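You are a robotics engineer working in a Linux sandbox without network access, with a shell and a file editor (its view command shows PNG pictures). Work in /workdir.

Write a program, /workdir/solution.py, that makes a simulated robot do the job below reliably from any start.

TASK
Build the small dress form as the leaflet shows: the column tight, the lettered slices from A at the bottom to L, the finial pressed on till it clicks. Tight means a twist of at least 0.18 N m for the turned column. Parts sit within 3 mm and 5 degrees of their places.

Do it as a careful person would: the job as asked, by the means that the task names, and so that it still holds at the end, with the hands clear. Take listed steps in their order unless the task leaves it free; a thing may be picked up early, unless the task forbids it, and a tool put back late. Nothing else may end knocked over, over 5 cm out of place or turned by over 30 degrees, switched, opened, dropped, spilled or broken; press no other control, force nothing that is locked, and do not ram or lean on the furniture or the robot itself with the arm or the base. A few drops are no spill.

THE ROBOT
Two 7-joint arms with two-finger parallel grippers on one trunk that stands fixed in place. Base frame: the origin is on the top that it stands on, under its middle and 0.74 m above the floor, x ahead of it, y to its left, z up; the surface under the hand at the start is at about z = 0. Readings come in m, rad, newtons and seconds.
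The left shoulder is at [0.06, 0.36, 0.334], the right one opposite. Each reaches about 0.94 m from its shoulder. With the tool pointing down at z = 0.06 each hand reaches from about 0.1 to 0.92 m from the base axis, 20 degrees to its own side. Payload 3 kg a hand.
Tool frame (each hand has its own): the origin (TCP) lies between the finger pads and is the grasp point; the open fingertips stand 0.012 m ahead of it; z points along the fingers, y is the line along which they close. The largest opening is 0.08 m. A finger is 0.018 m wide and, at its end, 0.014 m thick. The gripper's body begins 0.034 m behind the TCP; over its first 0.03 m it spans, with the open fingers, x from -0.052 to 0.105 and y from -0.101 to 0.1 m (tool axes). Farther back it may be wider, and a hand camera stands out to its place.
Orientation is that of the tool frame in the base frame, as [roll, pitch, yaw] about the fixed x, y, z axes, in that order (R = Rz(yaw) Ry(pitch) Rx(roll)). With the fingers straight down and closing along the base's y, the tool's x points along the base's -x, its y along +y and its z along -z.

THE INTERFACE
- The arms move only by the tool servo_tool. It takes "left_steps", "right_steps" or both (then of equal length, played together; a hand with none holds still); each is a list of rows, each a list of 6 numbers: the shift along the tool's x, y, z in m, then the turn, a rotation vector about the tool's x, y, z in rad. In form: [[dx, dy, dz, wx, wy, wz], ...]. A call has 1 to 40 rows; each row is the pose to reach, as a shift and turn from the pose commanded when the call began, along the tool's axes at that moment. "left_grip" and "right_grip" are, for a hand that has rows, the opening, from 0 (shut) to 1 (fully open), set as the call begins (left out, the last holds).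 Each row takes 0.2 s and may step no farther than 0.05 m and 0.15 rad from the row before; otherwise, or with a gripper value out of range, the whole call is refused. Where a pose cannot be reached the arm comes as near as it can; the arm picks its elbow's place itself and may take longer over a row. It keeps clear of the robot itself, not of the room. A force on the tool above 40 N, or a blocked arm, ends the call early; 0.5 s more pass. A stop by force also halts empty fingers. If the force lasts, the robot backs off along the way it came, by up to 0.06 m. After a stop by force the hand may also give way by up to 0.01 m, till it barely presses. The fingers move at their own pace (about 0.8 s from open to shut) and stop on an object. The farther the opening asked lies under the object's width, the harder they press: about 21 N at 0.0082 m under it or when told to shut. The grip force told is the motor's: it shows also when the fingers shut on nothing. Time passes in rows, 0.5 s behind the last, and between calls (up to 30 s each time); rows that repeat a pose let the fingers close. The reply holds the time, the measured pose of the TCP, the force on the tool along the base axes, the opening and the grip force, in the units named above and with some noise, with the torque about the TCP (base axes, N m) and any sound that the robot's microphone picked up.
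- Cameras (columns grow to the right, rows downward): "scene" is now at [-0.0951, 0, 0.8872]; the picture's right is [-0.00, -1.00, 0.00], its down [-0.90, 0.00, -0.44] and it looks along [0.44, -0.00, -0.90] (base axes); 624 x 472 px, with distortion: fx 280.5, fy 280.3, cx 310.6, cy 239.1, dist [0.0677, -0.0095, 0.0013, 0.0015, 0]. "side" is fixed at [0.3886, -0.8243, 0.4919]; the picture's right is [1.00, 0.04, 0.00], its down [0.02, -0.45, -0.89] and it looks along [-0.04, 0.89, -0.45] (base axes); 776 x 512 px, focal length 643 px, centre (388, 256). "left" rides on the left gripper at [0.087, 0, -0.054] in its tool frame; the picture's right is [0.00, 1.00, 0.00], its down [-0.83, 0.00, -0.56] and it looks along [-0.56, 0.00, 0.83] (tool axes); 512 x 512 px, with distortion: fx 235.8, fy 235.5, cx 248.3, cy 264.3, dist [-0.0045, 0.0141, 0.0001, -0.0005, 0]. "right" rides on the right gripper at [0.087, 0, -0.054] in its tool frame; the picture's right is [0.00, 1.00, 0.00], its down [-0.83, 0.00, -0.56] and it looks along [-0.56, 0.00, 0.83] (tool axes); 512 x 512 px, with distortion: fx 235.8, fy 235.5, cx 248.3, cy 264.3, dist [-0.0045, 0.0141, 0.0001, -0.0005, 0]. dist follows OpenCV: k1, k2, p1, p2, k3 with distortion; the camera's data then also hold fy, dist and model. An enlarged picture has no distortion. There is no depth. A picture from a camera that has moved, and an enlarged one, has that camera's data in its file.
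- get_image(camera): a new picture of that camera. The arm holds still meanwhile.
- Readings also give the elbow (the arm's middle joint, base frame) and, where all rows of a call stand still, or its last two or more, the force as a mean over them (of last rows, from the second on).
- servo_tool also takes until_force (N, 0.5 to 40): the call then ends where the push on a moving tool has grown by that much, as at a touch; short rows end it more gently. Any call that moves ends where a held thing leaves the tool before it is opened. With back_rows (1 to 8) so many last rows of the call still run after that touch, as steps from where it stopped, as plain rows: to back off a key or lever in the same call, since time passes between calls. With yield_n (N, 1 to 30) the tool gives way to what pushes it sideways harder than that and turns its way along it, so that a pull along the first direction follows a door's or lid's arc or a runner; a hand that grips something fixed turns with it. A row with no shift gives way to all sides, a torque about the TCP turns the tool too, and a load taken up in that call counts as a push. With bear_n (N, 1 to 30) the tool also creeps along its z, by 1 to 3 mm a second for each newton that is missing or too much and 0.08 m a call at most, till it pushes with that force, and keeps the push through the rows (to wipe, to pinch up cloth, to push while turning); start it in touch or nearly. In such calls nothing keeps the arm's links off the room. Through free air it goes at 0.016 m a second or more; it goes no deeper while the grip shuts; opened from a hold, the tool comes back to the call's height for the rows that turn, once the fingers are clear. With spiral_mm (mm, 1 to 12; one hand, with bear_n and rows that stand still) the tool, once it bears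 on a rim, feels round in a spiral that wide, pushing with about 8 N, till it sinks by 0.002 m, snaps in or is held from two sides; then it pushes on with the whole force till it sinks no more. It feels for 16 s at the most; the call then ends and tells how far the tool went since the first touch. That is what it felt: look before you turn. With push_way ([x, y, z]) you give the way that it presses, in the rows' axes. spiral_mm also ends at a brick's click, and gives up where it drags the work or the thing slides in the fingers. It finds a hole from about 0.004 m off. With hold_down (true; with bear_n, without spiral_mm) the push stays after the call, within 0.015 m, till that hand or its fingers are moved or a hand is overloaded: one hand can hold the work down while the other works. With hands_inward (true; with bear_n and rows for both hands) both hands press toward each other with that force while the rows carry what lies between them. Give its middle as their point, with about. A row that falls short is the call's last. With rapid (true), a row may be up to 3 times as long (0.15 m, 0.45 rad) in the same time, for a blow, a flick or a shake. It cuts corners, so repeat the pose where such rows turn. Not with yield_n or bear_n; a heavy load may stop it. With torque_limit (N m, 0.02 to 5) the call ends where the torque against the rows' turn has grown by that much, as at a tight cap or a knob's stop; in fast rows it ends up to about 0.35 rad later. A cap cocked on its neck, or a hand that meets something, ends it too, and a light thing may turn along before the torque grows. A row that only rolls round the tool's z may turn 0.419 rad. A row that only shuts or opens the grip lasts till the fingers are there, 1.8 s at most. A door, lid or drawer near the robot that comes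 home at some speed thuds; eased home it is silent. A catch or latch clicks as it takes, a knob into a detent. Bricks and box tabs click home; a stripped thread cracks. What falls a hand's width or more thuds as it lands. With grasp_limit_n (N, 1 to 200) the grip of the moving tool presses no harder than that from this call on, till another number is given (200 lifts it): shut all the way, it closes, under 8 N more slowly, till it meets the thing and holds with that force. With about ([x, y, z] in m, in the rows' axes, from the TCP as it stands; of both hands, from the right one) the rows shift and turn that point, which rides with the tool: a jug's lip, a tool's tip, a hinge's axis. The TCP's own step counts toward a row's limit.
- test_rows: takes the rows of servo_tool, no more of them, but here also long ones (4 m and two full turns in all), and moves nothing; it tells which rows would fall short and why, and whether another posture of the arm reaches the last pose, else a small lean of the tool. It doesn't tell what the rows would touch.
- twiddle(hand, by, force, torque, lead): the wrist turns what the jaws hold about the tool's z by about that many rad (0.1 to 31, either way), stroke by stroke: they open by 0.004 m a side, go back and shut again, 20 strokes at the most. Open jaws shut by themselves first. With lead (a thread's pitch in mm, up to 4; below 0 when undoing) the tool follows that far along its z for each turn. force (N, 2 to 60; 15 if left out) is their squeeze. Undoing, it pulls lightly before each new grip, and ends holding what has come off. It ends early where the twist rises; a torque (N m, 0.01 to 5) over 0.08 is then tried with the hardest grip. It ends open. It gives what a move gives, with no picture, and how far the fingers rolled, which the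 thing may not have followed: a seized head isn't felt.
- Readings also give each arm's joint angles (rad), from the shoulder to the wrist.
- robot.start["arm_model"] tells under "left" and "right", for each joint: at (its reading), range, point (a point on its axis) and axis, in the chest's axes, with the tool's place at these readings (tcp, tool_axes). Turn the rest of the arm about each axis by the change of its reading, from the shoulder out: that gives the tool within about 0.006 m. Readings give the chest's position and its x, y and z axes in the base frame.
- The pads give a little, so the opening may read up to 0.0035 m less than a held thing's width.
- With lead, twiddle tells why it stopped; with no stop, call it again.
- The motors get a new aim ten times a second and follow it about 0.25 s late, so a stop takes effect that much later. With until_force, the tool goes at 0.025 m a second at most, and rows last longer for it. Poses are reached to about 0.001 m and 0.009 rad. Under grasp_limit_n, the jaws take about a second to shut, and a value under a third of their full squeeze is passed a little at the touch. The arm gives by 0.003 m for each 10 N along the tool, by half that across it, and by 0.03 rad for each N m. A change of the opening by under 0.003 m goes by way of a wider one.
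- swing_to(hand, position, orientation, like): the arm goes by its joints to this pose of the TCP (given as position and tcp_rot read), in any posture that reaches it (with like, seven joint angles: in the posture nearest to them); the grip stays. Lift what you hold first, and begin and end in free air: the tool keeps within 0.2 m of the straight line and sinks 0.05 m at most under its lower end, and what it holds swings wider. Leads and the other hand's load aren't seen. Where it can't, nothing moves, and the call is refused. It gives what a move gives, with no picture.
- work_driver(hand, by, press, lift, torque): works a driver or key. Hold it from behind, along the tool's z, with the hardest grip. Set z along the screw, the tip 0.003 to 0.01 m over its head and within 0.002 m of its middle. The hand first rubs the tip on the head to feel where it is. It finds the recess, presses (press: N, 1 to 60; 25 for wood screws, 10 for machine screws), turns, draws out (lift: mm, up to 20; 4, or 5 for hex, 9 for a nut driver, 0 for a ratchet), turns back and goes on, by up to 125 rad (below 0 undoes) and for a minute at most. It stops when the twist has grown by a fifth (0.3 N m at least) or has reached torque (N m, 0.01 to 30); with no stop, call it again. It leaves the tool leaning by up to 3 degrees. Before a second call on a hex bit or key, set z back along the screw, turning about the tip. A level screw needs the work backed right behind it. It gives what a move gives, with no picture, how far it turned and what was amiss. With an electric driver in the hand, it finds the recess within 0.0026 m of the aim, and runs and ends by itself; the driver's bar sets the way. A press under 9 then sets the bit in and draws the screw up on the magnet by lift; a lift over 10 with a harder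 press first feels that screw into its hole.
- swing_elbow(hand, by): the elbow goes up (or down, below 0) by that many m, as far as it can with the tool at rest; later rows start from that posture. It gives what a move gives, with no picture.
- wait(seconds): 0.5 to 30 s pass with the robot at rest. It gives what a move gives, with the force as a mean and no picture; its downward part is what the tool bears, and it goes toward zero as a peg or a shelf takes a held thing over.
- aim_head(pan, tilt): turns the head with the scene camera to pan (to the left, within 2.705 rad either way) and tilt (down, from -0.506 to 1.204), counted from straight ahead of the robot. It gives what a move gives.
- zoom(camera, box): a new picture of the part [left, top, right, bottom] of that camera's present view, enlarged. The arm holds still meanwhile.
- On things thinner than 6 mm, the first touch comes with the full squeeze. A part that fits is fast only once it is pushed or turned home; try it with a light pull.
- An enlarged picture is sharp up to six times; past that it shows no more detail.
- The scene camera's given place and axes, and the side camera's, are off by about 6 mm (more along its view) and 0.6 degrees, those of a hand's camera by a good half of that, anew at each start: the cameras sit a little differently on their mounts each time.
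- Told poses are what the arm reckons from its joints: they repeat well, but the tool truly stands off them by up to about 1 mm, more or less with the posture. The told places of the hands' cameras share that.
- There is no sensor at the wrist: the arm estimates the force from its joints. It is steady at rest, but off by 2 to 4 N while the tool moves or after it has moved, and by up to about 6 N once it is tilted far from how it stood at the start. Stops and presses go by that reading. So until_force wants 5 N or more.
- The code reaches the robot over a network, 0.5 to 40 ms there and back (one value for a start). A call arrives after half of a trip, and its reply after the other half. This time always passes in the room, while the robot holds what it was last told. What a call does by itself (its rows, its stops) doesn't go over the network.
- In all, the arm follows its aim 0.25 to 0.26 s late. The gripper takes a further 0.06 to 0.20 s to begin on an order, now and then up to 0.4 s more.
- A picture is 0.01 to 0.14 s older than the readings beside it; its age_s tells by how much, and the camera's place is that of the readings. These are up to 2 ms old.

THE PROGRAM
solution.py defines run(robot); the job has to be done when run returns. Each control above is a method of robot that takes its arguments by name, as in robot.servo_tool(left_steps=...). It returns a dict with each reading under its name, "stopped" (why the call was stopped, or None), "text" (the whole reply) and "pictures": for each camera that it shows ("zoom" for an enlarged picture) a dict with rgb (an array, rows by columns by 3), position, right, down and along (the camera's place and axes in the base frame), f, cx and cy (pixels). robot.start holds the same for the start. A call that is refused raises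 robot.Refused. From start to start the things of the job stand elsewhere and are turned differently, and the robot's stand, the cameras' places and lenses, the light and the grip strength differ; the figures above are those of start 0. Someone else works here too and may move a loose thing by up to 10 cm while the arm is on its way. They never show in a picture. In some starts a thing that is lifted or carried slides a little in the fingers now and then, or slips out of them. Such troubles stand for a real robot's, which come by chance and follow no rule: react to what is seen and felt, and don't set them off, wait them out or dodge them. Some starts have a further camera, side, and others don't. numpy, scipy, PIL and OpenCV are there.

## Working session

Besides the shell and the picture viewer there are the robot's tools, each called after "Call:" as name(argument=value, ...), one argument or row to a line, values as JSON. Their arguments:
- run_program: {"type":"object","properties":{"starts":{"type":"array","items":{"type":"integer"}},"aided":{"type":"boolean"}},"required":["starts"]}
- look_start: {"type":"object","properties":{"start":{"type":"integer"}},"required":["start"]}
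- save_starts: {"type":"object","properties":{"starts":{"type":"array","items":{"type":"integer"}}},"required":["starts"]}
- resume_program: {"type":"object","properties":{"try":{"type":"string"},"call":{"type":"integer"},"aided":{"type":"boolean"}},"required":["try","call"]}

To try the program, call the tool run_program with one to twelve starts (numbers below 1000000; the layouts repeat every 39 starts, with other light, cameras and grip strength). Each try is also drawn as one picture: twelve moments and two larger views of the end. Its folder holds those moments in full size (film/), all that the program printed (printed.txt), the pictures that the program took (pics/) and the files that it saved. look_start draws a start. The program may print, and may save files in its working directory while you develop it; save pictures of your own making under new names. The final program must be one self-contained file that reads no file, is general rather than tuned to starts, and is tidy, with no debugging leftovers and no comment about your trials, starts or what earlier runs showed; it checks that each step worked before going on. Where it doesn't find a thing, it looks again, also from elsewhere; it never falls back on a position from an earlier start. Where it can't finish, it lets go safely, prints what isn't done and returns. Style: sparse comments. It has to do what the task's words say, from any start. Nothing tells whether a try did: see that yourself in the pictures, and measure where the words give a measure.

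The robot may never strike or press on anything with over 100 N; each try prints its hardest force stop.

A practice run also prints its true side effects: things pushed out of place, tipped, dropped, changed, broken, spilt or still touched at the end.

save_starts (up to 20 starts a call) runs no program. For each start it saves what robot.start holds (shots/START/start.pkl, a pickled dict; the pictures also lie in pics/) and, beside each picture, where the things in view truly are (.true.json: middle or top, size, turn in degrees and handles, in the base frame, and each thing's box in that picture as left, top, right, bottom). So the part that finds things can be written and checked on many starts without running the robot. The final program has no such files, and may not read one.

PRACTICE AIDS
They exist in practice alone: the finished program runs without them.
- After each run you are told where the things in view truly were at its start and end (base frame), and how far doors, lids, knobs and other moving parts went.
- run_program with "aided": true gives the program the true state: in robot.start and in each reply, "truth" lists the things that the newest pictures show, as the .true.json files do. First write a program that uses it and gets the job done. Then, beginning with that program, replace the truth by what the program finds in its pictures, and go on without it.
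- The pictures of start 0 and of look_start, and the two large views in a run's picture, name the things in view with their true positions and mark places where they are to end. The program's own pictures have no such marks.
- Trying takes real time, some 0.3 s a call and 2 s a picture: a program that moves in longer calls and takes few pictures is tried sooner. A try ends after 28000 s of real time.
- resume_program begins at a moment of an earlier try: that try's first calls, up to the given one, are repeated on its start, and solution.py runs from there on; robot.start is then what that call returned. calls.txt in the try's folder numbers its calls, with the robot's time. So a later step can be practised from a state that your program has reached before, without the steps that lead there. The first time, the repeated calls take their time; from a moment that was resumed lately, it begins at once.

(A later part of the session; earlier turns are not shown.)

```bash
cd /workdir && cat src/d_view.py
```

```text
# ---------------------------------------------------------------- measuring in pictures

class View:
    """A picture without distortion, with the camera's told pose and its corrected pose T."""
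    CHANNELS = np.array([[0.33, 0.34, 0.33], [1.2, -1.2, 0], [0.3, 0.3, -0.6]], np.float32)

    def __init__(self, picture, fix):
        self.rgb, self.f = np.asarray(picture["rgb"]), picture["f"]
        self.centre = np.array([picture["cx"], picture["cy"]])
        u, _, vt = np.linalg.svd(np.array([picture[k] for k in ("right", "down", "along")]).T)
        self.told = pose(picture["position"], u @ vt)
        self.T = self.told @ fix
        self.size = np.array(self.rgb.shape[1::-1])
        self.blurs = {}

    @property
    def eye(self):
        return self.T[:3, 3]

    def pixels(self, local):
        return local[..., :2] / np.maximum(local[..., 2:], 1e-3) * self.f + self.centre

    def project(self, points):
        return self.pixels(apply(inv(self.T), points))

    def on_plane(self, uv, z):
        flat = (np.asarray(uv, float) - self.centre) / self.f
        ray = flat @ self.T[:3, :2].T + self.T[:3, 2]
        return self.eye + ray * ((z - self.eye[2]) / np.minimum(ray[..., 2:], -1e-3))

    def shows(self, uv, border=3):
        return np.all((uv > border) & (uv < self.size - 1 - border), -1)

    def scale(self, point):
        """Pixels per metre at this point."""
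        return self.f / max(apply(inv(self.T), point)[2], 0.01)

    def tones(self, blur):
        if blur not in self.blurs:
            self.blurs[blur] = cv2.GaussianBlur(cv2.transform(self.rgb.astype(np.float32), self.CHANNELS), (0, 0), blur)
        return self.blurs[blur]


def sample(image, uv):
    uv = uv.astype(np.float32)
    return cv2.remap(image, uv[..., 0], uv[..., 1], cv2.INTER_LINEAR, borderMode=cv2.BORDER_REPLICATE)


def outline(view, shape, T, hidden=None):
    """A part's visible edge points, their pixels and their normals in the picture."""
    points, ways = shape.edges(apply(inv(T), view.eye))
    uv = view.project(apply(T, points))
    keep = view.shows(uv)
    if hidden is not None:
        keep &= ~hidden(apply(T, points), view.eye)
    along = unit(view.project(apply(T, points + 1e-4 * ways)) - uv)
    return points[keep], uv[keep], (along[:, ::-1] * [1, -1])[keep]


def snap(view, uv, normals, reach, blur):
    """For each point, the offset along its normal to the likeliest edge, and that edge's weight."""
    steps = np.arange(-reach - 1.5, reach + 1.51, 0.5)
    line = uv[:, None] + normals[:, None] * steps[:, None]
    along = normals[:, None, ::-1] * [1, -1]
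    tones = sum(sample(view.tones(blur), line + along * t) for t in (-1.6, 0, 1.6)) / 3
    slope, steps = norm(tones[:, 2:] - tones[:, :-2]), steps[1:-1]
    left, mid, right = slope[:, :-2], slope[:, 1:-1], slope[:, 2:]
    merit = np.where((mid >= left) & (mid > right), mid ** 0.7, 0) * np.exp(-(steps[1:-1] / reach) ** 2)
    i, k = np.arange(len(uv)), merit.argmax(1)
    bend = np.minimum(left[i, k] - 2 * mid[i, k] + right[i, k], -1e-6)
    offset = steps[1:-1][k] + np.clip(0.25 * (left[i, k] - right[i, k]) / bend, -0.5, 0.5)
    strength = np.where(merit[i, k] > 0, mid[i, k] * blur, 0)
    return offset, strength ** 2 / (strength ** 2 + 9)


def slide(view, shape, T, span, turns=(0,), hidden=None):
    """Shifts and turns a part on its level to where the picture's edges suit it best."""
    points, _, normals = outline(view, shape, T, hidden)
    if len(points) < 20:
        return T, 0.0
    every = 1 + len(points) // 160
    points, normals = points[::every], normals[::every]
    scale = view.scale(T[:3, 3])
    count = int(np.clip(span * scale / 2, 2, 9))
    blur = int(np.clip(round(0.45 * span * scale / count), 1, 5))
    ticks = np.linspace(-span, span, 2 * count + 1)
    offsets = grid(ticks, ticks, [0])
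    best = (T, 0.0)
    for turn in turns:
        turned = pose(T[:3, 3], (spin(turn) @ T)[:3, :3])
        uv = view.project(apply(turned, points) + offsets[:, None])
        step = norm(sample(view.tones(blur), uv + blur * normals) - sample(view.tones(blur), uv - blur * normals))
        score = np.mean(step / (step + 12), 1)
        if score.max() > best[1]:
            best = (pose(offsets[score.argmax()]) @ turned, score.max())
    return best


def fit(view, shape, T, slack, frame=None, hidden=None, reaches=(7, 4, 2.5, 2.5)):
    """Refines a pose on the picture's edges; also gives the share of the edges that agree.

    slack is how far the pose is expected to be off along and about the axes of frame."""
    frame = pose(T[:3, 3]) if frame is None else frame
    local, stiffness, x = inv(frame) @ T, np.asarray(slack, float) ** -2, np.zeros(6)
    scale = view.scale(T[:3, 3])

    def moved(change):
        result = frame @ pose(change[:3], change[3:]) @ local
        return result @ spin(-yaw_of(inv(T) @ result)) if shape.round else result

    for reach in reaches:
        points, uv, normals = outline(view, shape, moved(x), hidden)
        if len(points) < 20:
            return T, 0.0
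        offset, weight = snap(view, uv, normals, reach, 1 if scale < 4500 else 1.5)
        slopes = np.stack([np.sum((view.project(apply(moved(x + d), points)) - uv) * normals, 1)
                           for d in 1e-5 * np.eye(6)], 1) * 1e5
        step = np.zeros(6)
        for width in reach * np.array([1, 0.7, 0.5, 0.4, 0.4]):
            w = weight / (1 + ((offset - slopes @ step) / width) ** 2) ** 2
            w *= 40 / len(w) / max(0.4, 0.08 * MM * scale) ** 2
            step = np.linalg.solve(slopes.T * w @ slopes + np.diag(stiffness), slopes.T @ (w * offset) - stiffness * x)
        x += step
    return moved(x), float(np.mean(weight * np.exp(-((offset - slopes @ step) / max(1, 0.25 * MM * scale)) ** 2)))


def search(view, shape, guesses, span, slack, frame=None, hidden=None):
    """The best fit that any of the rough guesses leads to."""
    small_turns = (0,) if shape.round else (-0.12, -0.06, 0, 0.06, 0.12) if len(guesses) < 9 else (-0.1, 0.1)
    slid = sorted((slide(view, shape, T, span, small_turns, hidden) for T in guesses), key=lambda guess: -guess[1])[:10]
    starts = [slide(view, shape, T, span / 4, small_turns, hidden)[0] if span > 0.015 else T for T, _ in slid]
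    return max((fit(view, shape, T, slack, frame, hidden, (14, 10, 7, 4, 2.5, 2.5)) for T in [guesses[0]] + starts),
               key=lambda result: result[1])


def hues(view, known):
    """Redness, blueness and brightness of each pixel against the green table; known parts count as table."""
    image = np.log(cv2.GaussianBlur(view.rgb.astype(np.float32), (0, 0), 0.8) + 6)
    image = np.dstack([image[..., 0] - image[..., 1], image[..., 2] - image[..., 1], image[..., 1]])
    dullness = image[..., :2].max(-1)
    image -= np.median(image[dullness <= np.percentile(dullness, 18)], 0)
    for name, T in known.items():
        for solid in SHAPES[name].solids:
            uv = view.project(apply(T, solid.rings().reshape(-1, 3)))
            hull = cv2.convexHull(np.clip(uv, -2000, 2000).round().astype(np.int32))
            cv2.fillPoly(image, [hull], (0, 0, 0))
            cv2.polylines(image, [hull], True, (0, 0, 0), 5)
    return image


def is_table(hue):
    return (abs(hue[..., 0]) < 0.09) & (abs(hue[..., 1]) < 0.11)


def disc(radius):
    return cv2.getStructuringElement(cv2.MORPH_ELLIPSE, (2 * radius + 1, 2 * radius + 1))


def patches(view, known):
    """Patches on the table that may be further parts: colour, area, middle, and way of the long axis."""
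    cell, corner = 1.5 * MM, np.array([-0.1, -0.9, 0.01])
    uv = view.project(corner + grid(np.arange(640), np.arange(1400), [0]) * cell).reshape(640, 1400, 2)
    hue, seen = sample(hues(view, known), uv), view.shows(uv, 0)
    red, blue, light = np.moveaxis(hue, -1, 0)
    black = (red > 0.1) & (red < 0.32) & (blue > 0.03) & (light < -0.1)
    green = is_table(hue) & seen

    def filled(mask):
        mask = cv2.morphologyEx((mask & seen).astype(np.uint8), cv2.MORPH_CLOSE, disc(1))
        holes = [c for c in cv2.findContours(mask, cv2.RETR_LIST, cv2.CHAIN_APPROX_SIMPLE)[0] if cv2.contourArea(c) < 400]
        for hole in holes:
            cv2.fillPoly(mask, [hole], 1)
        return mask

    warm = filled(red - 0.8 * blue > 0.33)
    cores = cv2.erode(warm, disc(9))
    small = cv2.morphologyEx(warm & ~cv2.dilate(cores, disc(12)), cv2.MORPH_OPEN, disc(3))
    dark = cv2.erode(filled(black), disc(24))
    found = []
    for mask, rim in ((cores, 9), (small, 0), (dark, 24)):
        _, labels, boxes, _ = cv2.connectedComponentsWithStats(mask)
        for label, (left, top, width, height, area) in enumerate(boxes[1:], 1):
            pad = rim + 10
            origin = np.maximum([top - pad, left - pad], 0)
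            window = np.s_[origin[0]:top + height + pad, origin[1]:left + width + pad]
            blob = (labels[window] == label).astype(np.uint8)
            around = cv2.dilate(blob, disc(rim + 8)) > cv2.dilate(blob, disc(rim + 4))
            if area > 2500 or (green[window] | black[window] & (mask is not dark))[around].mean() < 0.3:
                continue
            r, b, _ = np.median(hue[window][blob > 0], 0)
            colour = ("black" if mask is dark else "red" if r > 0.85 and b > -0.4 else "brass" if b < -0.45
                      else "brown" if r > 0.43 else "tan")
            cells = np.argwhere(blob)
            axis = np.linalg.svd(cells - cells.mean(0), full_matrices=False)[2][0]
            size = cv2.dilate(blob, disc(rim)).sum() * cell ** 2
            found.append((colour, size, corner[:2] + (origin + cells.mean(0)) * cell, np.arctan2(axis[1], axis[0])))
    return found


ROUGH = (0.01, 0.01, 0.002, 0.004, 0.004, 0.3)


def footprint(shape):
    return cv2.contourArea((shape.body.curve * shape.body.profile[:, 0].max() / MM).astype(np.float32)) * MM ** 2


def alike(colour, other):
    return colour == other or {colour, other} == {"tan", "brown"}


def may_be(name, patch):
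    colour, size = patch[:2]
    shape = SHAPES[name]
    largest = footprint(shape) + 2 * shape.radius * shape.seat * 1.2
    return alike(colour, shape.colour) and 0.4 * footprint(shape) < size < 1.35 * largest


def identify(view, patch, names):
    """Fits the named parts to a patch: name -> (pose, agreement)."""
    _, _, middle, axis = patch
    guesses = []
    for name in names:
        shape = SHAPES[name]
        place = view.on_plane(view.project(np.r_[middle, 0.01]), min(shape.seat * 0.6, 0.03))
        for yaw in (0,) if shape.round else (axis, axis + np.pi):
            turns = (0,) if shape.round else (-0.16, -0.08, 0, 0.08, 0.16)
            guesses.append((name,) + slide(view, shape, shift(*place[:2]) @ spin(yaw), 7 * MM, turns))
    found = {}
    for name, T, _ in sorted(guesses, key=lambda guess: -guess[2])[:4]:
        T, agreement = fit(view, SHAPES[name], T, ROUGH, reaches=(4, 2.5, 2.5))
        if agreement > found.get(name, (T, 0))[1]:
            found[name] = (T, agreement)
    return found
```

```bash
cd /workdir && cat src/e_arm.py src/f_room.py src/g_grips.py
```

```text
# ---------------------------------------------------------------- the arms

DOWN = pose(turn=np.diag([-1.0, 1.0, -1.0]))
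CAMERA_PLACE = np.array([0.0866, 0.0, -0.054])
OPEN = 0.08
TIP = 0.012
UPPER_ARM, FOREARM, KINK, WRIST_OFFSET, TOOL_LENGTH = 0.316, 0.384, 0.0825, 0.088, 0.207


def tool_pose(place, yaw, lean=0.0):
    """Fingers down with the camera behind them; a positive lean lifts the camera's side."""
    return pose(place) @ spin(yaw) @ pose(turn=(0, lean, 0)) @ DOWN


def hand_boxes(opening):
    """Lower and upper corners, in the tool frame, of the blocks that make up the hand."""
    boxes = [((-0.024, -0.102, -0.07), (0.024, 0.102, -0.034)), ((-0.032, -0.102, -0.13), (0.032, 0.102, -0.07)),
             ((-0.054, -0.018, -0.082), (-0.024, 0.018, -0.04)), ((0.032, -0.008, -0.1), (0.078, 0.008, -0.06)),
             ((0.078, -0.015, -0.06), (0.1, 0.015, -0.045)), ((0.078, -0.015, -0.082), (0.112, 0.015, -0.056))]
    half = opening / 2
    for sign in (-1, 1):
        for width, inner, outer, back, front in ((0.009, 0, 0.0145, -0.01, TIP), (0.0105, 0.004, 0.027, -0.034, -0.01)):
            low, high = sorted((sign * (half + inner), sign * (half + outer)))
            boxes.append(((-width, low, back), (width, high, front)))
    return np.array(boxes)


@functools.lru_cache(None)
def hand_points(opening):
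    spacings = [0.014] * 6 + [0.008] * 4
    return np.concatenate([grid(*(np.linspace(a, b, 2 + int((b - a) / gap)) for a, b in zip(low[:2], high[:2])), (low[2], high[2]))
                           for (low, high), gap in zip(hand_boxes(opening), spacings)])


class Camera:
    """Takes enlarged pictures; fix is how the camera truly sits against its told pose."""

    def __init__(self, robot, name):
        self.robot, self.name, self.fix = robot, name, np.eye(4)
        picture = robot.start["pictures"].get(name) or robot.get_image(camera=name)["pictures"][name]
        self.plain = View(picture, self.fix)
        self.bend = picture.get("dist", [0])[0]

    def zoom(self, box):
        reply = self.robot.zoom(camera=self.name, box=[int(b) for b in box])
        return View(reply["pictures"]["zoom"], self.fix)

    def wide(self):
        return self.zoom([0, 0, *self.plain.size])

    def close(self, told, points):
        """A picture that frames these points."""
        local = apply(inv(told @ self.fix), points)
        flat = local[:, :2] / np.maximum(local[:, 2:], 0.01)
        uv = flat * (1 + self.bend * norm(flat)[:, None] ** 2) * self.plain.f + self.plain.centre
        size = np.round(self.plain.size * np.clip(max(np.ptp(uv, axis=0) / self.plain.size), 0.19, 1))
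        corner = np.round(np.clip((uv.min(0) + uv.max(0) - size) / 2, 0, self.plain.size - size))
        return self.zoom([*corner, *(corner + size)])


def turns(axis, angles):
    vectors = np.multiply.outer(angles, np.eye(3)[axis])
    return Rotation.from_rotvec(vectors.reshape(-1, 3)).as_matrix().reshape(vectors.shape + (3,))


def least_step(slopes, error):
    step = (slopes @ np.linalg.solve(slopes.transpose(0, 2, 1) @ slopes + 2e-5 * np.eye(6), error[..., None]))[..., 0]
    return step / np.maximum(1, norm(step) / 0.35)[:, None]


class Limb:
    """The geometry of one arm. Postures are arrays of seven joint angles, one row for each."""
    AXES = (2, 1, 2, 1, 2, 1, 2)
    LINKS = np.array([(0, 0, 0), (0, 0, UPPER_ARM), (KINK, 0, 0), (-KINK, 0, FOREARM), (0, 0, 0),
                      (-WRIST_OFFSET, 0, 0), (0, 0, TOOL_LENGTH)])
    # Spheres that cover the right arm: link, middle from the link's end, radius, in mm.
    SPHERES = np.array([(0, 0, 0, -140, 65), (0, 0, 0, 0, 65), (0, 0, 75, 0, 60), (0, 0, -75, 0, 60), (1, 0, 0, -186, 65),
                        (1, 0, 0, -86, 65), (2, 0, 50, 0, 60), (2, 0, -50, 0, 60), (3, 0, 0, -300, 60), (3, 0, 0, -210, 60),
                        (4, 0, 65, -100, 45), (4, 0, 0, 0, 55), (4, 0, 75, 0, 55), (6, 0, 0, -250, 52), (6, 0, 0, -200, 50),
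                        (6, 0, 0, -140, 48), (6, 0, 0, -72, 42), (6, 0, 68, -72, 42), (6, 0, -68, -72, 42),
                        (6, 94, 0, -64, 25), (6, 0, 0, -15, 35)])
    RADII, WRIST = SPHERES[:, 4] * MM, slice(9, 16)

    def __init__(self, shoulder, ranges):
        self.shoulder, self.ranges = np.array(shoulder), np.array(ranges)
        self.side = np.sign(shoulder[1])
        self.signs = np.where(np.equal(self.AXES, 2), -self.side, 1)
        self.middle_roll, self.tightest = self.ranges[6].mean(), self.ranges[3, 1] - 0.03
        self.parks = np.array([tool_pose(self.shoulder + (0.43 * np.cos(a), 0.43 * np.sin(a), 0.07), a)
                               for a in self.side * np.array([0.45, 0.95, 0.0, -0.45, -0.9])])

    def bearing(self, points):
        return np.arctan2(points[..., 1] - self.shoulder[1], points[..., 0] - self.shoulder[0])

    def links(self, postures):
        """The pose of each link's end; the last is the tool's."""
        frames = np.tile(np.eye(4), (len(postures), 7, 1, 1))
        axes, place = np.eye(3), self.shoulder
        for k, angles in enumerate(np.transpose(postures * self.signs)):
            axes = axes @ turns(self.AXES[k], angles)
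            place = place + axes @ self.LINKS[k]
            frames[:, k, :3, :3], frames[:, k, :3, 3] = axes, place
        return frames

    def upright(self, poses):
        """Postures with the elbow straight up that come near the poses."""
        flange = poses[:, :3, 3] - TOOL_LENGTH * poses[:, :3, 2]
        bearing = self.bearing(flange)
        local = turns(2, -bearing) @ poses[:, :3, :3]
        pitch = np.arctan2(local[:, 0, 2], local[:, 2, 2]) % (2 * np.pi)
        local = turns(1, -pitch) @ local
        roll = self.middle_roll + wrap(self.signs[6] * np.arctan2(local[:, 1, 0], local[:, 0, 0]) - self.middle_roll)
        out = norm(flange[:, :2] - self.shoulder[:2]) + WRIST_OFFSET * np.cos(pitch)
        up = flange[:, 2] - self.shoulder[2] - WRIST_OFFSET * np.sin(pitch)
        a, b, c = np.hypot(UPPER_ARM, KINK), np.hypot(FOREARM, KINK), np.clip(np.hypot(out, up), 0.2, 0.7)
        upper = np.arctan2(out, up) - np.arccos((a * a + c * c - b * b) / (2 * a * c)) - np.arctan(KINK / UPPER_ARM)
        fore = np.arctan2(out, up) + np.arccos((b * b + c * c - a * a) / (2 * b * c)) + np.arctan(KINK / FOREARM)
        # Near the base the elbow bends no farther, so the wrist goes to one side.
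        swivel = 0.6 * (fore - upper > self.tightest) * np.sign(roll - self.middle_roll)
        return np.stack([self.signs[0] * bearing, upper, 0 * c, fore - upper, swivel, pitch - fore, roll - swivel], 1)

    def postures(self, poses, like=None):
        """Postures for the poses, and their strain: zero if easy, one or more if out of reach."""
        poses = np.asarray(poses)
        postures = self.upright(poses) if like is None else np.tile(like, (len(poses), 1))
        for _ in range(20):
            postures[:, 3] = np.minimum(postures[:, 3], self.tightest)
            frames = self.links(postures)
            tool = frames[:, 6]
            error = np.c_[poses[:, :3, 3] - tool[:, :3, 3],
                          0.2 * Rotation.from_matrix(poses[:, :3, :3] @ tool[:, :3, :3].transpose(0, 2, 1)).as_rotvec()]
            if norm(error).max() < 0.3 * MM:
                break
            axes = np.stack([frames[:, k, :3, axis] * self.signs[k] for k, axis in enumerate(self.AXES)], 1)
            pivots = frames[..., :3, 3][:, [0, 0, 1, 2, 3, 4, 5]]
            slopes = np.dstack([np.cross(axes, tool[:, None, :3, 3] - pivots), 0.2 * axes])
            slopes[(postures[:, 3] >= self.tightest) & (least_step(slopes, error)[:, 3] > 0), 3] = 0
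            postures = postures + least_step(slopes, error)
        spare = np.minimum(postures - self.ranges[:, 0], self.ranges[:, 1] - postures) / (0.6, 0.4, 2, 0.05, 2.6, 0.4, 0.5)
        strain = np.max([1.25 * (1 - spare.min(1)), (1.05 - postures[:, 3]) / 0.35, abs(postures[:, 4]) / 1.8], 0)
        return postures, np.where(norm(error) < MM, strain, np.inf)

    def spheres(self, postures):
        frames = self.links(postures)[:, self.SPHERES[:, 0]]
        middles = self.SPHERES[:, 1:4] * (1, -self.side, 1) * MM
        return np.einsum("nkij,kj->nki", frames[..., :3, :3], middles) + frames[..., :3, 3]

    def room(self, postures, other, other_postures):
        """The room between the arms for each pair of postures."""
        distance = norm(self.spheres(postures)[:, None, :, None] - other.spheres(other_postures)[:, None])
        return np.min(distance - self.RADII[:, None] - self.RADII, (2, 3))

    def room_to_self(self, postures):
        spheres = self.spheres(postures)
        return np.min(norm(spheres[:, 10:, None] - spheres[:, None, :4]) - self.RADII[10:, None] - self.RADII[:4], (1, 2))


class Arm(Limb):
    """One arm with its gripper and camera."""

    def __init__(self, robot, name, readings):
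        model = robot.start["arm_model"][name]
        super().__init__(np.add(readings["chest position"], model["point"][0]), model["range"])
        self.robot, self.name, self.readings = robot, name, readings
        self.camera = Camera(robot, name)
        self.mount = inv(self.now) @ self.camera.plain.told
        self.aim = self.now
        self.offsets = []
        self.calibrated = False
        self.hold = None

    @property
    def now(self):
        return pose(self.read("position"), Rotation.from_euler("xyz", self.read("tcp_rot")).as_matrix())

    @property
    def posture(self):
        return np.array(self.read("joint angles"))

    @property
    def gap(self):
        return self.read("finger_gap")

    @property
    def twist(self):
        return -np.dot(self.read("torque"), self.now[:3, 2])

    def read(self, reading):
        return self.readings[f"{self.name}_{reading}"]

    def call(self, control, **arguments):
        try:
            reply = getattr(self.robot, control)(**arguments)
        except self.robot.Refused as refusal:
            self.aim = self.now
            raise NoWay(str(refusal)) from None
        self.readings.update(reply)
        drift = apart(self.aim, self.now)[1]
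        self.aim = between(self.aim, self.now, 0.3) if drift < 0.025 else self.now
        log_reply(self, control, reply)  # DEV
        if self.hold and self.gap < self.hold.width - 0.005:
            name, self.hold = self.hold.name, None
            raise Lost(name, self.now[:3, 3])
        return reply

    def rows(self, poses):
        base = inv(pose(self.now[:3, 3], self.aim[:3, :3]))
        return {f"{self.name}_steps": [np.r_[(base @ T)[:3, 3], rotvec(base @ T)].tolist() for T in poses]}

    def follow(self, poses, opening=None, **options):
        """Plays the poses as rows; gives the last reply."""
        if opening is not None:
            options[f"{self.name}_grip"] = float(np.clip(opening / OPEN, 0, 1))
        for first in range(0, len(poses), 40):
            rows = self.rows(poses[first:first + 40])
            self.aim = poses[first:first + 40][-1]
            reply = self.call("servo_tool", **rows, **options)
            if reply["stopped"] or apart(self.now, poses[first:first + 40][-1])[0] > 0.004:
                break
        return reply

    def expect(self, reply, goal):
        distance, angle = apart(self.now, goal)
        if reply["stopped"] or distance > 0.006 or angle > 0.04:
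            raise Trouble(f"the {self.name} hand was stopped on its way")

    def swing(self, goal, posture):
        self.aim = goal
        self.expect(self.call("swing_to", hand=self.name, position=goal[:3, 3].tolist(), like=posture.tolist(),
                              orientation=Rotation.from_matrix(goal[:3, :3]).as_euler("xyz").tolist()), goal)

    def go(self, *corners, **options):
        starts = (pose(self.now[:3, 3], self.aim[:3, :3]),) + corners
        self.expect(self.follow([T for a, b in zip(starts, corners) for T in straight(a, b)], **options), corners[-1])

    def line(self, goal, step=0.04, **options):
        return self.follow(straight(pose(self.now[:3, 3], self.aim[:3, :3]), goal, step), **options)

    def lift(self, by, step=0.02, **options):
        return self.line(pose(self.now[:3, 3] + (0, 0, by), self.aim[:3, :3]), step, **options)

    def roll(self, by, step, sink=0.0, **options):
        """Turns the tool about its own axis; gives how far it got."""
        start, before = pose(self.now[:3, 3], self.aim[:3, :3]), self.posture[6]
        shares = np.linspace(0, 1, 2 + int(abs(by) / step))[1:]
        self.follow([start @ shift(z=sink * share) @ spin(by * share) for share in shares], **options)
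        roughly = self.signs[6] * (self.posture[6] - before)
        return roughly + wrap(yaw_of(inv(start) @ self.now) - roughly)

    def set_opening(self, opening):
        return self.lift(0, opening=opening)

    def settle(self, goal, point, within):
        """Brings a point that rides with the tool to where it is with the tool at goal."""
        for _ in range(5):
            error = apply(goal, point) - apply(self.now, point)
            if norm(error * (1, 1, 0.5)) < within:
                break
            self.line(pose(self.now[:3, 3] + error, self.aim[:3, :3]))
        return norm((apply(goal, point) - apply(self.now, point))[:2])

    def look(self, points=None):
        view = self.camera.wide() if points is None else self.camera.close(self.now @ self.mount, points)
        self.offsets.append(view.told[:3, 3] - apply(self.now, CAMERA_PLACE))
        view.told = pose(-np.mean(self.offsets, 0)) @ view.told
        view.T = view.told @ self.camera.fix
        return view

    def hides(self, points, eye, with_load=True):
        """Which of the points the hand, and what it holds, hide from eye."""
        back = inv(self.now)
        start = apply(back, eye)
        rays = apply(back, points) - start + 1e-9
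        boxes = hand_boxes(self.gap)[[0, 6, 7, 8, 9]] + np.array([[-0.8], [0.8]]) * MM
        times = (boxes - start)[:, :, None] / rays
        hidden = np.any(times.min(1).max(-1) < np.minimum(times.max(1).min(-1), 1), 0)
        if with_load and self.hold:
            back = inv(self.now @ self.hold.part)
            hidden |= SHAPES[self.hold.name].hides(apply(back, points), apply(back, eye))
        return hidden


def straight(start, goal, step=0.04):
    distance, angle = apart(start, goal)
    count = int(max(1, np.ceil(distance / step), np.ceil(angle / 0.12)))
    return [between(start, goal, k / count) for k in range(1, count + 1)]


# ---------------------------------------------------------------- room to move

class Relief:
    """The height of whatever stands on each cell of the table."""
    CELL, CORNER, SIZE = 4 * MM, np.array([-0.3, -1.1]), (330, 600)
    LEAFLET_SLOPE, LEAFLET_TOP, CLUTTER, WALL = 1.75, 0.275, 0.12, 2.0
    BOWL = np.array([(np.sin(a) * np.cos(b), np.sin(a) * np.sin(b), -np.cos(a))
                     for a in (0.6, 1.1, 1.55) for b in np.arange(10) * np.pi / 5 + a])

    def __init__(self, heights):
        self.heights = heights.astype(np.float32)

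    @classmethod
    def cells(cls):
        return cls.CORNER + grid(*map(np.arange, cls.SIZE)).reshape(*cls.SIZE, 2) * cls.CELL

    @classmethod
    def robot_itself(cls, limbs):
        xy = cls.cells()
        x, y = np.moveaxis(xy, -1, 0)
        layers = [0.09 * (np.hypot(x + 0.005, y) < 0.058), 0.12 * ((abs(x + 0.02) < 0.1) & (abs(y) < 0.03)),
                  cls.WALL * ((abs(x + 0.06) < 0.06) & (abs(y) < 0.025))]
        for limb in limbs:
            layers.append(0.14 * (norm(xy - limb.shoulder[:2]) < 0.072))
            layers.append(0.14 * ((x < limb.shoulder[0]) & (abs(y - limb.shoulder[1]) < 0.1)))
        return np.max(layers, 0)

    @classmethod
    def unknown(cls, limbs):
        return cls(np.maximum(cls.robot_itself(limbs), cls.LEAFLET_TOP))

    @classmethod
    def from_views(cls, views, parts, limbs):
        """All but the parts: other things as high as the views allow, the leaflets as slopes, the wall."""
        xy = cls.cells()
        masks = [cv2.morphologyEx(is_table(hues(view, parts)).astype(np.uint8), cv2.MORPH_OPEN, disc(2)) for view in views]
        masks = [cv2.morphologyEx(mask, cv2.MORPH_CLOSE, disc(2)) for mask in masks]

        def clear(z):
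            points = np.dstack([xy, np.full(cls.SIZE, z)])
            pixels = [view.project(points) for view in views]
            return np.any([view.shows(uv) & (sample(mask, uv) > 0) for view, mask, uv in zip(views, masks, pixels)], 0)

        _, labels, boxes, _ = cv2.connectedComponentsWithStats(cv2.morphologyEx(clear(0).astype(np.uint8), cv2.MORPH_OPEN, disc(1)))
        free = labels == 1 + boxes[1:, 4].argmax()
        x = xy[..., 0]
        last = ndimage.grey_opening(ndimage.grey_closing(np.max(x * free, 0), 50), 25)
        last = np.where(last > 0.3, last, np.percentile(last[last > 0.3], 20))
        wall = np.maximum(ndimage.maximum_filter(last, 100), last.max() - 0.03) - 0.005
        taken = cv2.morphologyEx((~free & (x > 0.06) & (x < last - 0.012)).astype(np.uint8), cv2.MORPH_OPEN, np.ones((2, 2)))
        heights = np.where(x > wall, cls.WALL, np.clip((x - last) * cls.LEAFLET_SLOPE, 0, cls.LEAFLET_TOP))
        standing = taken > 0
        for z in np.arange(0.01, cls.CLUTTER + MM, 0.01):
            heights = np.maximum(heights, z * standing)
            standing = (cv2.dilate(standing.astype(np.uint8), disc(1)) & cv2.dilate(taken, disc(2)) > 0) & ~clear(z)
        return cls(np.maximum(heights, cls.robot_itself(limbs)))

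    def with_parts(self, parts, margin=0.0):
        heights = self.heights.copy()
        for name, T in parts.items():
            for band in SHAPES[name].bands:
                points = apply(T, band)
                cells = np.clip(((points[:, :2] - self.CORNER) / self.CELL).round().astype(np.int32), 9, np.array(self.SIZE) - 10)
                low, high = cells.min(0) - 9, cells.max(0) + 10
                stamp = np.zeros(high - low, np.uint8)
                cv2.fillPoly(stamp, [cv2.convexHull((cells - low)[:, ::-1].astype(np.int32))], 1)
                window = heights[low[0]:high[0], low[1]:high[1]]
                np.maximum(window, cv2.dilate(stamp, disc(round(margin / self.CELL))) * points[:, 2].max(), out=window)
        return Relief(heights)

    def widened(self, margin):
        return Relief(cv2.dilate(self.heights, disc(round(margin / self.CELL))))

    def at(self, points):
        i, j = (np.clip(((points[..., k] - self.CORNER[k]) / self.CELL + 0.5).astype(int), 0, self.SIZE[k] - 1) for k in (0, 1))
        return self.heights[i, j]

    def headroom(self, limb, postures, opening, load=None):
        """How far the hand, its load and the wrist could sink in each posture."""
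        points = hand_points(round(opening, 3))
        if load is not None:
            points = np.concatenate([points, load])
        poses = limb.links(postures)[:, 6]
        wrist = limb.spheres(postures)[:, limb.WRIST, None] + limb.RADII[limb.WRIST, None, None] * self.BOWL
        points = np.hstack([points @ poses[:, :3, :3].transpose(0, 2, 1) + poses[:, None, :3, 3], wrist.reshape(len(poses), -1, 3)])
        return np.min(points[..., 2] - self.at(points), 1)


def route(arm, goal, relief, opening, load=None):
    """The lowest clear way to goal: straight up, one or two swings, straight down.

    Gives the stops, each a pose with its posture, and all the postures on the way."""
    roomy = Relief(np.maximum(np.minimum(relief.widened(0.02).heights, 0.32), relief.widened(0.004).heights))

    def stops_over(T, like):
        poses = np.array([shift(z=lift) @ T for lift in (0, 0.02, 0.04, 0.07, 0.1, 0.14, 0.18, 0.22, 0.26, 0.3, 0.35)])
        postures, strain = arm.postures(poses, like)
        clear = (roomy.headroom(arm, postures, opening, load) > 0.012) & np.logical_and.accumulate(strain < 1.2)
        return [(poses[k], postures[k], postures[:k + 1]) for k in np.flatnonzero(clear)]

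    def swing(first, last):
        postures = np.linspace(first, last, 3 + int(abs(last - first).max() / 0.04))
        places = arm.links(postures)[:, 6, :3, 3]
        direct = norm(np.cross(places - places[0], unit(places[-1] - places[0]))).max() < 0.16
        level = places[:, 2].min() > places[[0, -1], 2].min() - 0.04
        return postures if direct and level and roomy.headroom(arm, postures, opening, load).min() > 0.012 else None

    pairs = itertools.product(stops_over(arm.now, arm.posture), stops_over(goal, None))
    ways = [(start, end, bend) for start, end in pairs for bend in (0, 0.5, 0.9, 0.1)]
    for start, end, bend in sorted(ways, key=lambda w: 1.1 * w[0][0][2, 3] + w[1][0][2, 3] + 0.15 * bool(w[2])):
        stops = [start[:2], end[:2]]
        if bend:
            via = arm.links((start[1] + bend * (end[1] - start[1]))[None])[0, 6]
            via[:2, 3] = arm.shoulder[:2] + 0.36 * unit(via[:2, 3] - arm.shoulder[:2])
            via[2, 3] = max(start[0][2, 3], end[0][2, 3])
            postures, strain = arm.postures([via])
            if strain[0] > 1:
                continue
            stops.insert(1, (via, postures[0]))
        swings = [swing(a[1], b[1]) for a, b in zip(stops, stops[1:])]
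        if all(postures is not None for postures in swings):
            return stops, np.concatenate([start[2], *swings, end[2]])
    raise NoWay(f"the {arm.name} hand has no clear way")


# ---------------------------------------------------------------- grips

# tool is the hand's pose in the part's frame; only a firm grip will do for fitting the part on.
Grip = namedtuple("Grip", "tool width opening cost firm")
# part is the part's pose in the tool frame.
Hold = namedtuple("Hold", "name part width")
# For the round parts: the fingertips' height over the bottom, and the width there, in mm.
PINCHES = {"collar": (2, 30), "column": (37.5, 27.2), "neck": (7.5, 24.8), "ring": (1.5, 27), "finial": (2, 17)}
AROUND = np.arange(16) * np.pi / 8


def make_grip(tool, width, cost, firm):
    return Grip(tool, width * MM, min(width * MM + 0.014, OPEN), cost, firm)


def tip_depth(lean):
    return TIP * np.cos(lean) + 0.009 * abs(np.sin(lean))


@functools.lru_cache(None)
def upright_grips(name):
    shape = SHAPES[name]
    body = shape.body
    if shape.round:
        pinches = [((0, 0), AROUND, *PINCHES[name], 0)]
    else:
        top, lengthwise = shape.seat / MM + 0.7, (np.pi / 2, -np.pi / 2)
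        pinches = [((0, (body.back - body.front) / 2), (0, np.pi), tip, body.front + body.back, cost)
                   for tip, cost in ((2, 0), (6.5, 1.5))]
        if body.half <= 35:
            pinches.append(((0, 0), lengthwise, 2, 2 * body.half, 1))
        if name == "L":
            pinches.append(((0, 0), AROUND, top, 10, 4))
        else:
            pinches += [((0.75, 0), lengthwise, top, 37.4, 3), ((15, 0), AROUND, top, 9, 5)]
    leans = (0, 0.2, -0.2, 0.4, -0.4, 0.6) + (0.8, -0.6) * (name == "column")
    return [make_grip(tool_pose(np.r_[middle, tip] * MM + (0, 0, tip_depth(lean)), yaw, lean), width, cost + 2 * abs(lean),
                      cost < 2 and (lean == 0 or name not in ("column", "finial")))
            for middle, yaws, tip, width, cost in pinches for yaw in yaws for lean in leans]


def toppled(T):
    return tilt_of(T) > 0.8


def grips(name, T):
    """The ways to take a part that lies at T."""
    if not toppled(T):
        return upright_grips(name)
    if name not in PINCHES:
        return []
    shape = SHAPES[name]
    x, y, z = apply(T, (0, 0, min(shape.seat / 2, 0.008 if name == "finial" else 0.014)))
    lowest, heading = apply(T, shape.points)[:, 2].min(), np.arctan2(T[1, 2], T[0, 2])
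    return [make_grip(inv(T) @ tool_pose((x, y, max(z, lowest + 0.002 + tip_depth(lean))), heading + yaw, lean),
                      PINCHES[name][1], 1, False)
            for yaw, lean in ((0, 0.78), (0, 0.6), (np.pi, -0.48), (np.pi, -0.3), (np.pi, 0))]
```

```bash
cd /workdir && cat src/h_survey.py src/i_plan.py
```

```text
# ---------------------------------------------------------------- finding things

ON_TABLE = (0.01, 0.01, 0.0005, 0.004, 0.004, 0.3)


def frame_of(name, T, margin):
    """Points that a picture of this part should take in."""
    return (apply(T, SHAPES[name].points)[:, None] + margin * np.r_[np.eye(3), -np.eye(3)]).reshape(-1, 3)


class Bench:
    """Both arms, and what is known of the table."""

    def __init__(self, robot):
        self.robot = robot
        self.readings = dict(robot.start)
        self.arms = [Arm(robot, name, self.readings) for name in HANDS]
        self.head = Camera(robot, "scene")
        self.ground = Relief.unknown(self.arms)
        self.loose, self.built = {}, {}

    def other(self, arm):
        return self.arms[arm is self.arms[0]]

    def relief(self, without=(), built=None):
        built = self.built if built is None else built
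        relief = self.ground.with_parts({n: T for n, T in {**self.loose, **built}.items() if n not in without})
        return relief.with_parts({n: T for n, T in built.items() if n not in without and n != "foot"}, 0.008)

    def rise(self, arm, height):
        arm.lift(max(height - arm.now[2, 3], 0), 0.04, opening=OPEN)

    def make_way(self, arm, postures):
        """Parks the other arm where it leaves room for these postures."""
        other = self.other(arm)
        rooms = np.minimum(arm.room(postures, other, np.r_[[other.posture], other.upright(other.parks)]).min(0), 0.07)
        if rooms[0] < rooms.max() - 0.005:
            self.travel(other, other.parks[rooms[1:].argmax()], make_way=False)

    def travel(self, arm, goal, make_way=True):
        load = None if arm.hold is None else apply(arm.hold.part, SHAPES[arm.hold.name].points)
        stops, postures = route(arm, goal, self.relief(), arm.gap, load)
        if make_way:
            self.make_way(arm, postures)
        if stops[0][0][2, 3] > arm.now[2, 3] + 0.005:
            arm.go(stops[0][0])
        for stop in stops[1:]:
            arm.swing(*stop)
        if stops[-1][0][2, 3] > goal[2, 3] + 0.005:
            arm.go(goal)

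    def spot(self, arm, view, known):
        """Looks closer at each unexplained patch in a wide view: a list of (name, pose, agreement, view)."""
        todo = [p for p in patches(view, known) if any(may_be(n, p) for n in SHAPES)]
        found = []
        while todo:
            first = min(todo, key=lambda p: p[2][1])[2]
            group = [p for p in todo if abs(p[2][0] - first[0]) < 0.12 and p[2][1] - first[1] < 0.2]
            todo = [p for p in todo if not any(p is q for q in group)]
            close = arm.look(np.concatenate([np.c_[p[2] + circle(0.02 + 0.75 * p[1] ** 0.5), np.full(24, 0.01)] for p in group]))
            for patch in group:
                fits = identify(close, patch, [n for n in SHAPES if may_be(n, patch)])
                log("   patch", patch[0], round(patch[1] * 1e6), patch[2].round(3), {n: round(f[1], 2) for n, f in fits.items()})  # DEV
                if fits:
                    name = max(fits, key=lambda n: fits[n][1])
                    found.append((name, *fits[name], close))
        return found

    def kit_middle(self):
        """How far to the side the wooden parts lie, as the head sees it."""
        for pan in (None, 0.0, 0.7, -0.7):
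            if pan is not None:
                self.robot.aim_head(pan=pan, tilt=1.1)
            sides = [middle[1] for colour, size, middle, _ in patches(self.head.wide(), {}) if colour == "tan" and size > 1e-3]
            if len(sides) >= 3:
                return float(np.median(sides))
        return 0.0

    def overlook(self, x, y):
        """Takes the nearer hand high over this place."""
        arm = self.arms[int(y < 0)]
        y = np.clip(y, arm.shoulder[1] - 0.42, arm.shoulder[1] + 0.42)
        self.travel(arm, tool_pose((x, y, 0.44), 0, 0.4))
        return arm

    def survey(self):
        for arm in self.arms:
            self.rise(arm, 0.36)
        middle = self.kit_middle()
        best, views = {}, []
        for count, (x, side) in enumerate(((0.42, 0), (0.42, 0.3), (0.42, -0.3), (0.5, 0.3), (0.5, -0.3),
                                           (0.34, 0.12), (0.34, -0.12), (0.42, 0.5), (0.42, -0.5))):
            sure = {n: found[0] for n, found in best.items() if found[1] > SURE}
            if count >= 3 and len(sure) == len(SHAPES) or count >= 5 and len(best) == len(SHAPES):
                break
            with contextlib.suppress(NoWay):
                arm = self.overlook(x, middle + side)
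                views.append((arm, arm.look()))
                for name, T, agreement, view in self.spot(arm, views[-1][1], sure):
                    if agreement > best.get(name, (T, LIKELY))[1]:
                        best[name] = (T, agreement, view, arm)
            if "foot" in best:
                middle = best["foot"][0][1, 3]
        log("found", {n: round(f[1], 2) for n, f in best.items()})  # DEV
        self.loose = {name: found[0] for name, found in best.items()}
        self.ground = Relief.from_views([view for _, view in views], self.loose, self.arms)
        for arm in self.arms:
            with contextlib.suppress(Trouble):
                self.calibrate(arm)
        for arm, view in views:
            view.T = view.told @ arm.camera.fix
        for name, (T, _, view, arm) in best.items():
            uv = view.project(T[:3, 3])
            corrected = copy.copy(view)
            corrected.T = view.told @ arm.camera.fix
            self.loose[name] = fit(corrected, SHAPES[name], pose(corrected.on_plane(uv, 0), T[:3, :3]), ON_TABLE)[0]
        self.ground = Relief.from_views([view for _, view in views], self.loose, self.arms)
        dump("survey", dict(views=[(v.rgb, v.f, v.centre, v.T) for _, v in views], loose=self.loose, fix=[a.camera.fix for a in self.arms], heights=self.ground.heights, offsets=[a.offsets for a in self.arms]))  # DEV
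        missing = [name for name in SHAPES if name not in best]
        if missing:
            raise Trouble("not found: " + ", ".join(missing))

    def calibrate(self, arm):
        """Finds how the hand's camera truly sits, from views of one slice from several sides."""
        relief = self.relief().widened(0.02)
        plans = []
        for name in set(self.loose) & set(OVALS):
            place = self.loose[name][:3, 3]
            yaws = arm.bearing(place) + arm.side * (arm.middle_roll + np.array([1.3, 1.3, 0, -1.3]))
            poses = np.array([tool_pose(place + (0, 0, z), yaw) @ shift(x) for yaw, z, x
                              in zip(yaws, (0.24, 0.08, 0.08, 0.08), (0.04, 0, -0.04, 0))])
            postures, strain = arm.postures(poses)
            if relief.headroom(arm, postures, OPEN).min() > 0.005 and strain.max() < 1:
                plans.append((strain.max() + norm(place[:2] - (0.36, 0.5 * arm.shoulder[1])), name, poses))
        for _, name, poses in sorted(plans, key=lambda plan: plan[0])[:4]:
            with contextlib.suppress(NoWay):
                views = []
                for goal in poses:
                    self.travel(arm, goal)
                    views.append(arm.look(frame_of(name, self.loose[name], 0.016)))
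                fix, error = hand_eye(views, SHAPES[name], self.loose[name])
                log("calibrated", arm.name, name, (np.r_[fix[:3, 3], rotvec(fix)] * 1000).round(2), error)  # DEV
                if error < 0.4 * MM:
                    arm.camera.fix, arm.calibrated = fix, True
                    return
        raise Trouble(f"the {arm.name} camera could not be calibrated")


def hand_eye(views, shape, T):
    """The camera's offset that makes the views agree on one flat-lying part, and the error left."""
    points = shape.body.rings()[1, :-1:8]
    seen = []
    for view in views:
        found = slide(view, shape, T, 0.016, (-0.04, 0, 0.04))[0]
        found, agreement = fit(view, shape, found, (0.02, 0.02, 0.02, 0.02, 0.02, 0.3), reaches=(14, 10, 7, 4, 2.5, 2.5))
        log("   calibration view", round(agreement, 2))  # DEV
        if agreement < LIKELY:
            return np.eye(4), np.inf
        seen.append(apply(inv(view.T) @ found, points))

    def errors(x):
        placed = apply(shift(x[6], x[7]) @ spin(x[8]), points)
        return np.concatenate([apply(view.told @ pose(x[:3], x[3:6]), p) - placed for view, p in zip(views, seen)]).ravel()

    x = least_squares(lambda x: np.r_[errors(x) / (0.6 * MM), x[:3] / 0.004, x[3:6] / 0.006],
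                      np.r_[np.zeros(6), T[:2, 3], yaw_of(T)], x_scale=0.01).x
    return pose(x[:3], x[3:6]), float(np.std(errors(x)))


# ---------------------------------------------------------------- planning

Plan = namedtuple("Plan", "cost arm grip target final")
# The part whose pin another part goes onto, where that is not the part right under it.
PINS = {"column": "foot", "finial": "neck"}


def under(name):
    return (("foot",) + ORDER)[ORDER.index(name)]


class Planner(Bench):
    """Chooses the arm and the grip for each part."""

    def __init__(self, robot):
        super().__init__(robot)
        self.failed = []

    @property
    def ready_arms(self):
        return [arm for arm in self.arms if arm.calibrated]

    def tower(self, name):
        """The parts up to the named one, as they stand or will stand."""
        parts = dict(self.built)
        for n in ORDER[:ORDER.index(name) + 1]:
            parts.setdefault(n, parts[under(n)] @ shift(z=SHAPES[under(n)].seat))
        return parts

    def efforts(self, arm, poses, openings, relief):
        """How awkward each pose is for this arm; infinite where it cannot be taken from above."""
        poses, other = np.array(poses), self.other(arm)
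        openings = np.broadcast_to(openings, len(poses))
        postures, strain = arm.postures(poses)
        strain = np.maximum(strain, arm.postures(shift(z=0.045) @ poses)[1])
        room = np.minimum(arm.room(postures, other, other.upright(other.parks)).max(1) - 0.01, arm.room_to_self(postures))
        costs = np.where((strain < 1) & (room > 0), strain + 0.5 * (room < 0.02), np.inf)
        for margin, penalty in ((0.004, np.inf), (0.008, 0.6), (0.016, 0.3)):
            widened = relief.widened(margin)
            for opening in set(openings[np.isfinite(costs)]):
                rows = np.flatnonzero(np.isfinite(costs) & (openings == opening))
                costs[rows[widened.headroom(arm, postures[rows], opening) < 0]] += penalty
        for failed_arm, T in self.failed:
            alike = (norm(poses[:, :3, 3] - T[:3, 3]) < 0.025) & (abs(poses - T).max((1, 2)) < 0.1)
            costs[alike & (failed_arm is arm)] += 1.5
        return costs

    def pick_efforts(self, arm, choice, T, relief):
        if not choice:
            return np.array([np.inf])
        return self.efforts(arm, [T @ g.tool for g in choice], [g.opening for g in choice], relief) + [g.cost for g in choice]

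    def targets(self, name):
        """The poses that a part may take on the tower, each with a cost."""
        seat = self.tower(name)[name]
        if name in SLICES:
            return [(seat, 0.0)]
        turned = [seat @ spin(yaw) for yaw in AROUND]
        costs = np.zeros(len(turned))
        if name == "hip":
            # The hip plate sets the way that all slices face.
            for arm, height in itertools.product(self.ready_arms, (0.03, 0.18)):
                costs += np.minimum(self.efforts(arm, [T @ tool_pose((0, 0, height), 0) for T in turned], 0.07, self.ground), 3)
            costs = (costs + np.roll(costs, len(costs) // 2)) / 2
        return list(zip(turned, costs - costs.min()))

    def best_move(self, name, targets, final):
        """The easiest way to take a part from where it lies to one of the targets."""
        relief = self.relief([name])
        there = self.relief([name], {}) if final else relief
        choice = [g for g in grips(name, self.loose[name]) if g.firm or not final]
        best = Plan(np.inf, None, None, None, final)
        for arm in self.ready_arms:
            costs = self.pick_efforts(arm, choice, self.loose[name], relief)
            for k in np.argsort(costs)[:8 if final else 4]:
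                if costs[k] + min(cost for _, cost in targets) >= best.cost:
                    break
                poses = np.array([T @ choice[k].tool for T in [self.loose[name]] + [T for T, _ in targets]])
                rolls = arm.upright(poses)[:, 6]
                totals = (costs[k] + self.efforts(arm, poses[1:], choice[k].opening, there)
                          + 0.05 * abs(rolls[1:] - rolls[0]) + [cost for _, cost in targets])
                if totals.min() < best.cost:
                    best = Plan(totals.min(), arm, choice[k], targets[totals.argmin()][0], final)
        return best

    def resting_places(self, name, near):
        """Free places on the table, each with a cost, from which the part can go onto the tower in its turn."""
        tower = self.tower(name)
        relief = self.relief([name], tower)
        spots = grid(np.arange(0.15, 0.6, 0.015), tower["foot"][1, 3] + np.arange(-0.7, 0.7, 0.015), [0])
        spots = spots[relief.widened(SHAPES[name].radius + 0.012).at(spots) == 0]
        spread = []
        for spot in spots[np.argsort(norm(spots - near))]:
            if len(spread) < 40 and all(norm(spot - s) > 0.04 + 0.1 * norm(spot - near) for s in spread):
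                spread.append(spot)
        places = [pose(spot) @ spin(yaw) for spot in spread for yaw in AROUND[::2]]
        grip, costs = upright_grips(name)[0], np.full(len(places), np.inf)
        for arm in self.ready_arms:
            if places and arm.postures([tower[name] @ spin(yaw) @ grip.tool for yaw in (0, np.pi)])[1].min() < 1:
                one = self.efforts(arm, [T @ grip.tool for T in places], grip.opening, relief).reshape(-1, 8)
                both = np.sort([one, np.roll(one, 4, 1)], 0)
                costs = np.minimum(costs, (both[0] + np.minimum(both[1], 1)).ravel())
        if not np.isfinite(costs).any():
            raise NoWay(f"there is no free place for {name}")
        return [(T, cost + norm(T[:3, 3] - near)) for T, cost in zip(places, costs) if np.isfinite(cost)]

    def detour(self, name):
        """A move to a better place on the table. A toppled part is let go nearly upright."""
        places = self.resting_places(name, self.loose[name][:3, 3])
        if toppled(self.loose[name]):
            tilts = (0, 0.15, -0.15) if name == "column" else (0.2, -0.2, 0.4, -0.4)
            places = [(SHAPES[name].resting(T[:3, 3], spin(yaw_of(T)) @ pose(turn=(0, tilt, 0))), cost + 3 * abs(tilt))
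                      for T, cost in places for tilt in tilts]
        return self.best_move(name, places, False)

    def plan(self, name):
        plan = self.best_move(name, self.targets(name), True)
        if plan.cost > 2.5:
            detour = self.detour(name)
            plan = detour if detour.cost + 2 < plan.cost else plan
        if plan.arm is None:
            raise NoWay(f"no hand can get at {name}")
        return plan

    def hemmed_in(self, name):
        """Whether the tower will be in the way of every good grip when this part's turn comes."""
        T = self.loose[name]
        now, later = (min(self.pick_efforts(arm, grips(name, T), T, self.relief([name], built)).min() for arm in self.ready_arms)
                      for built in (self.built, self.tower(name)))
        return later > now + 1.5
```

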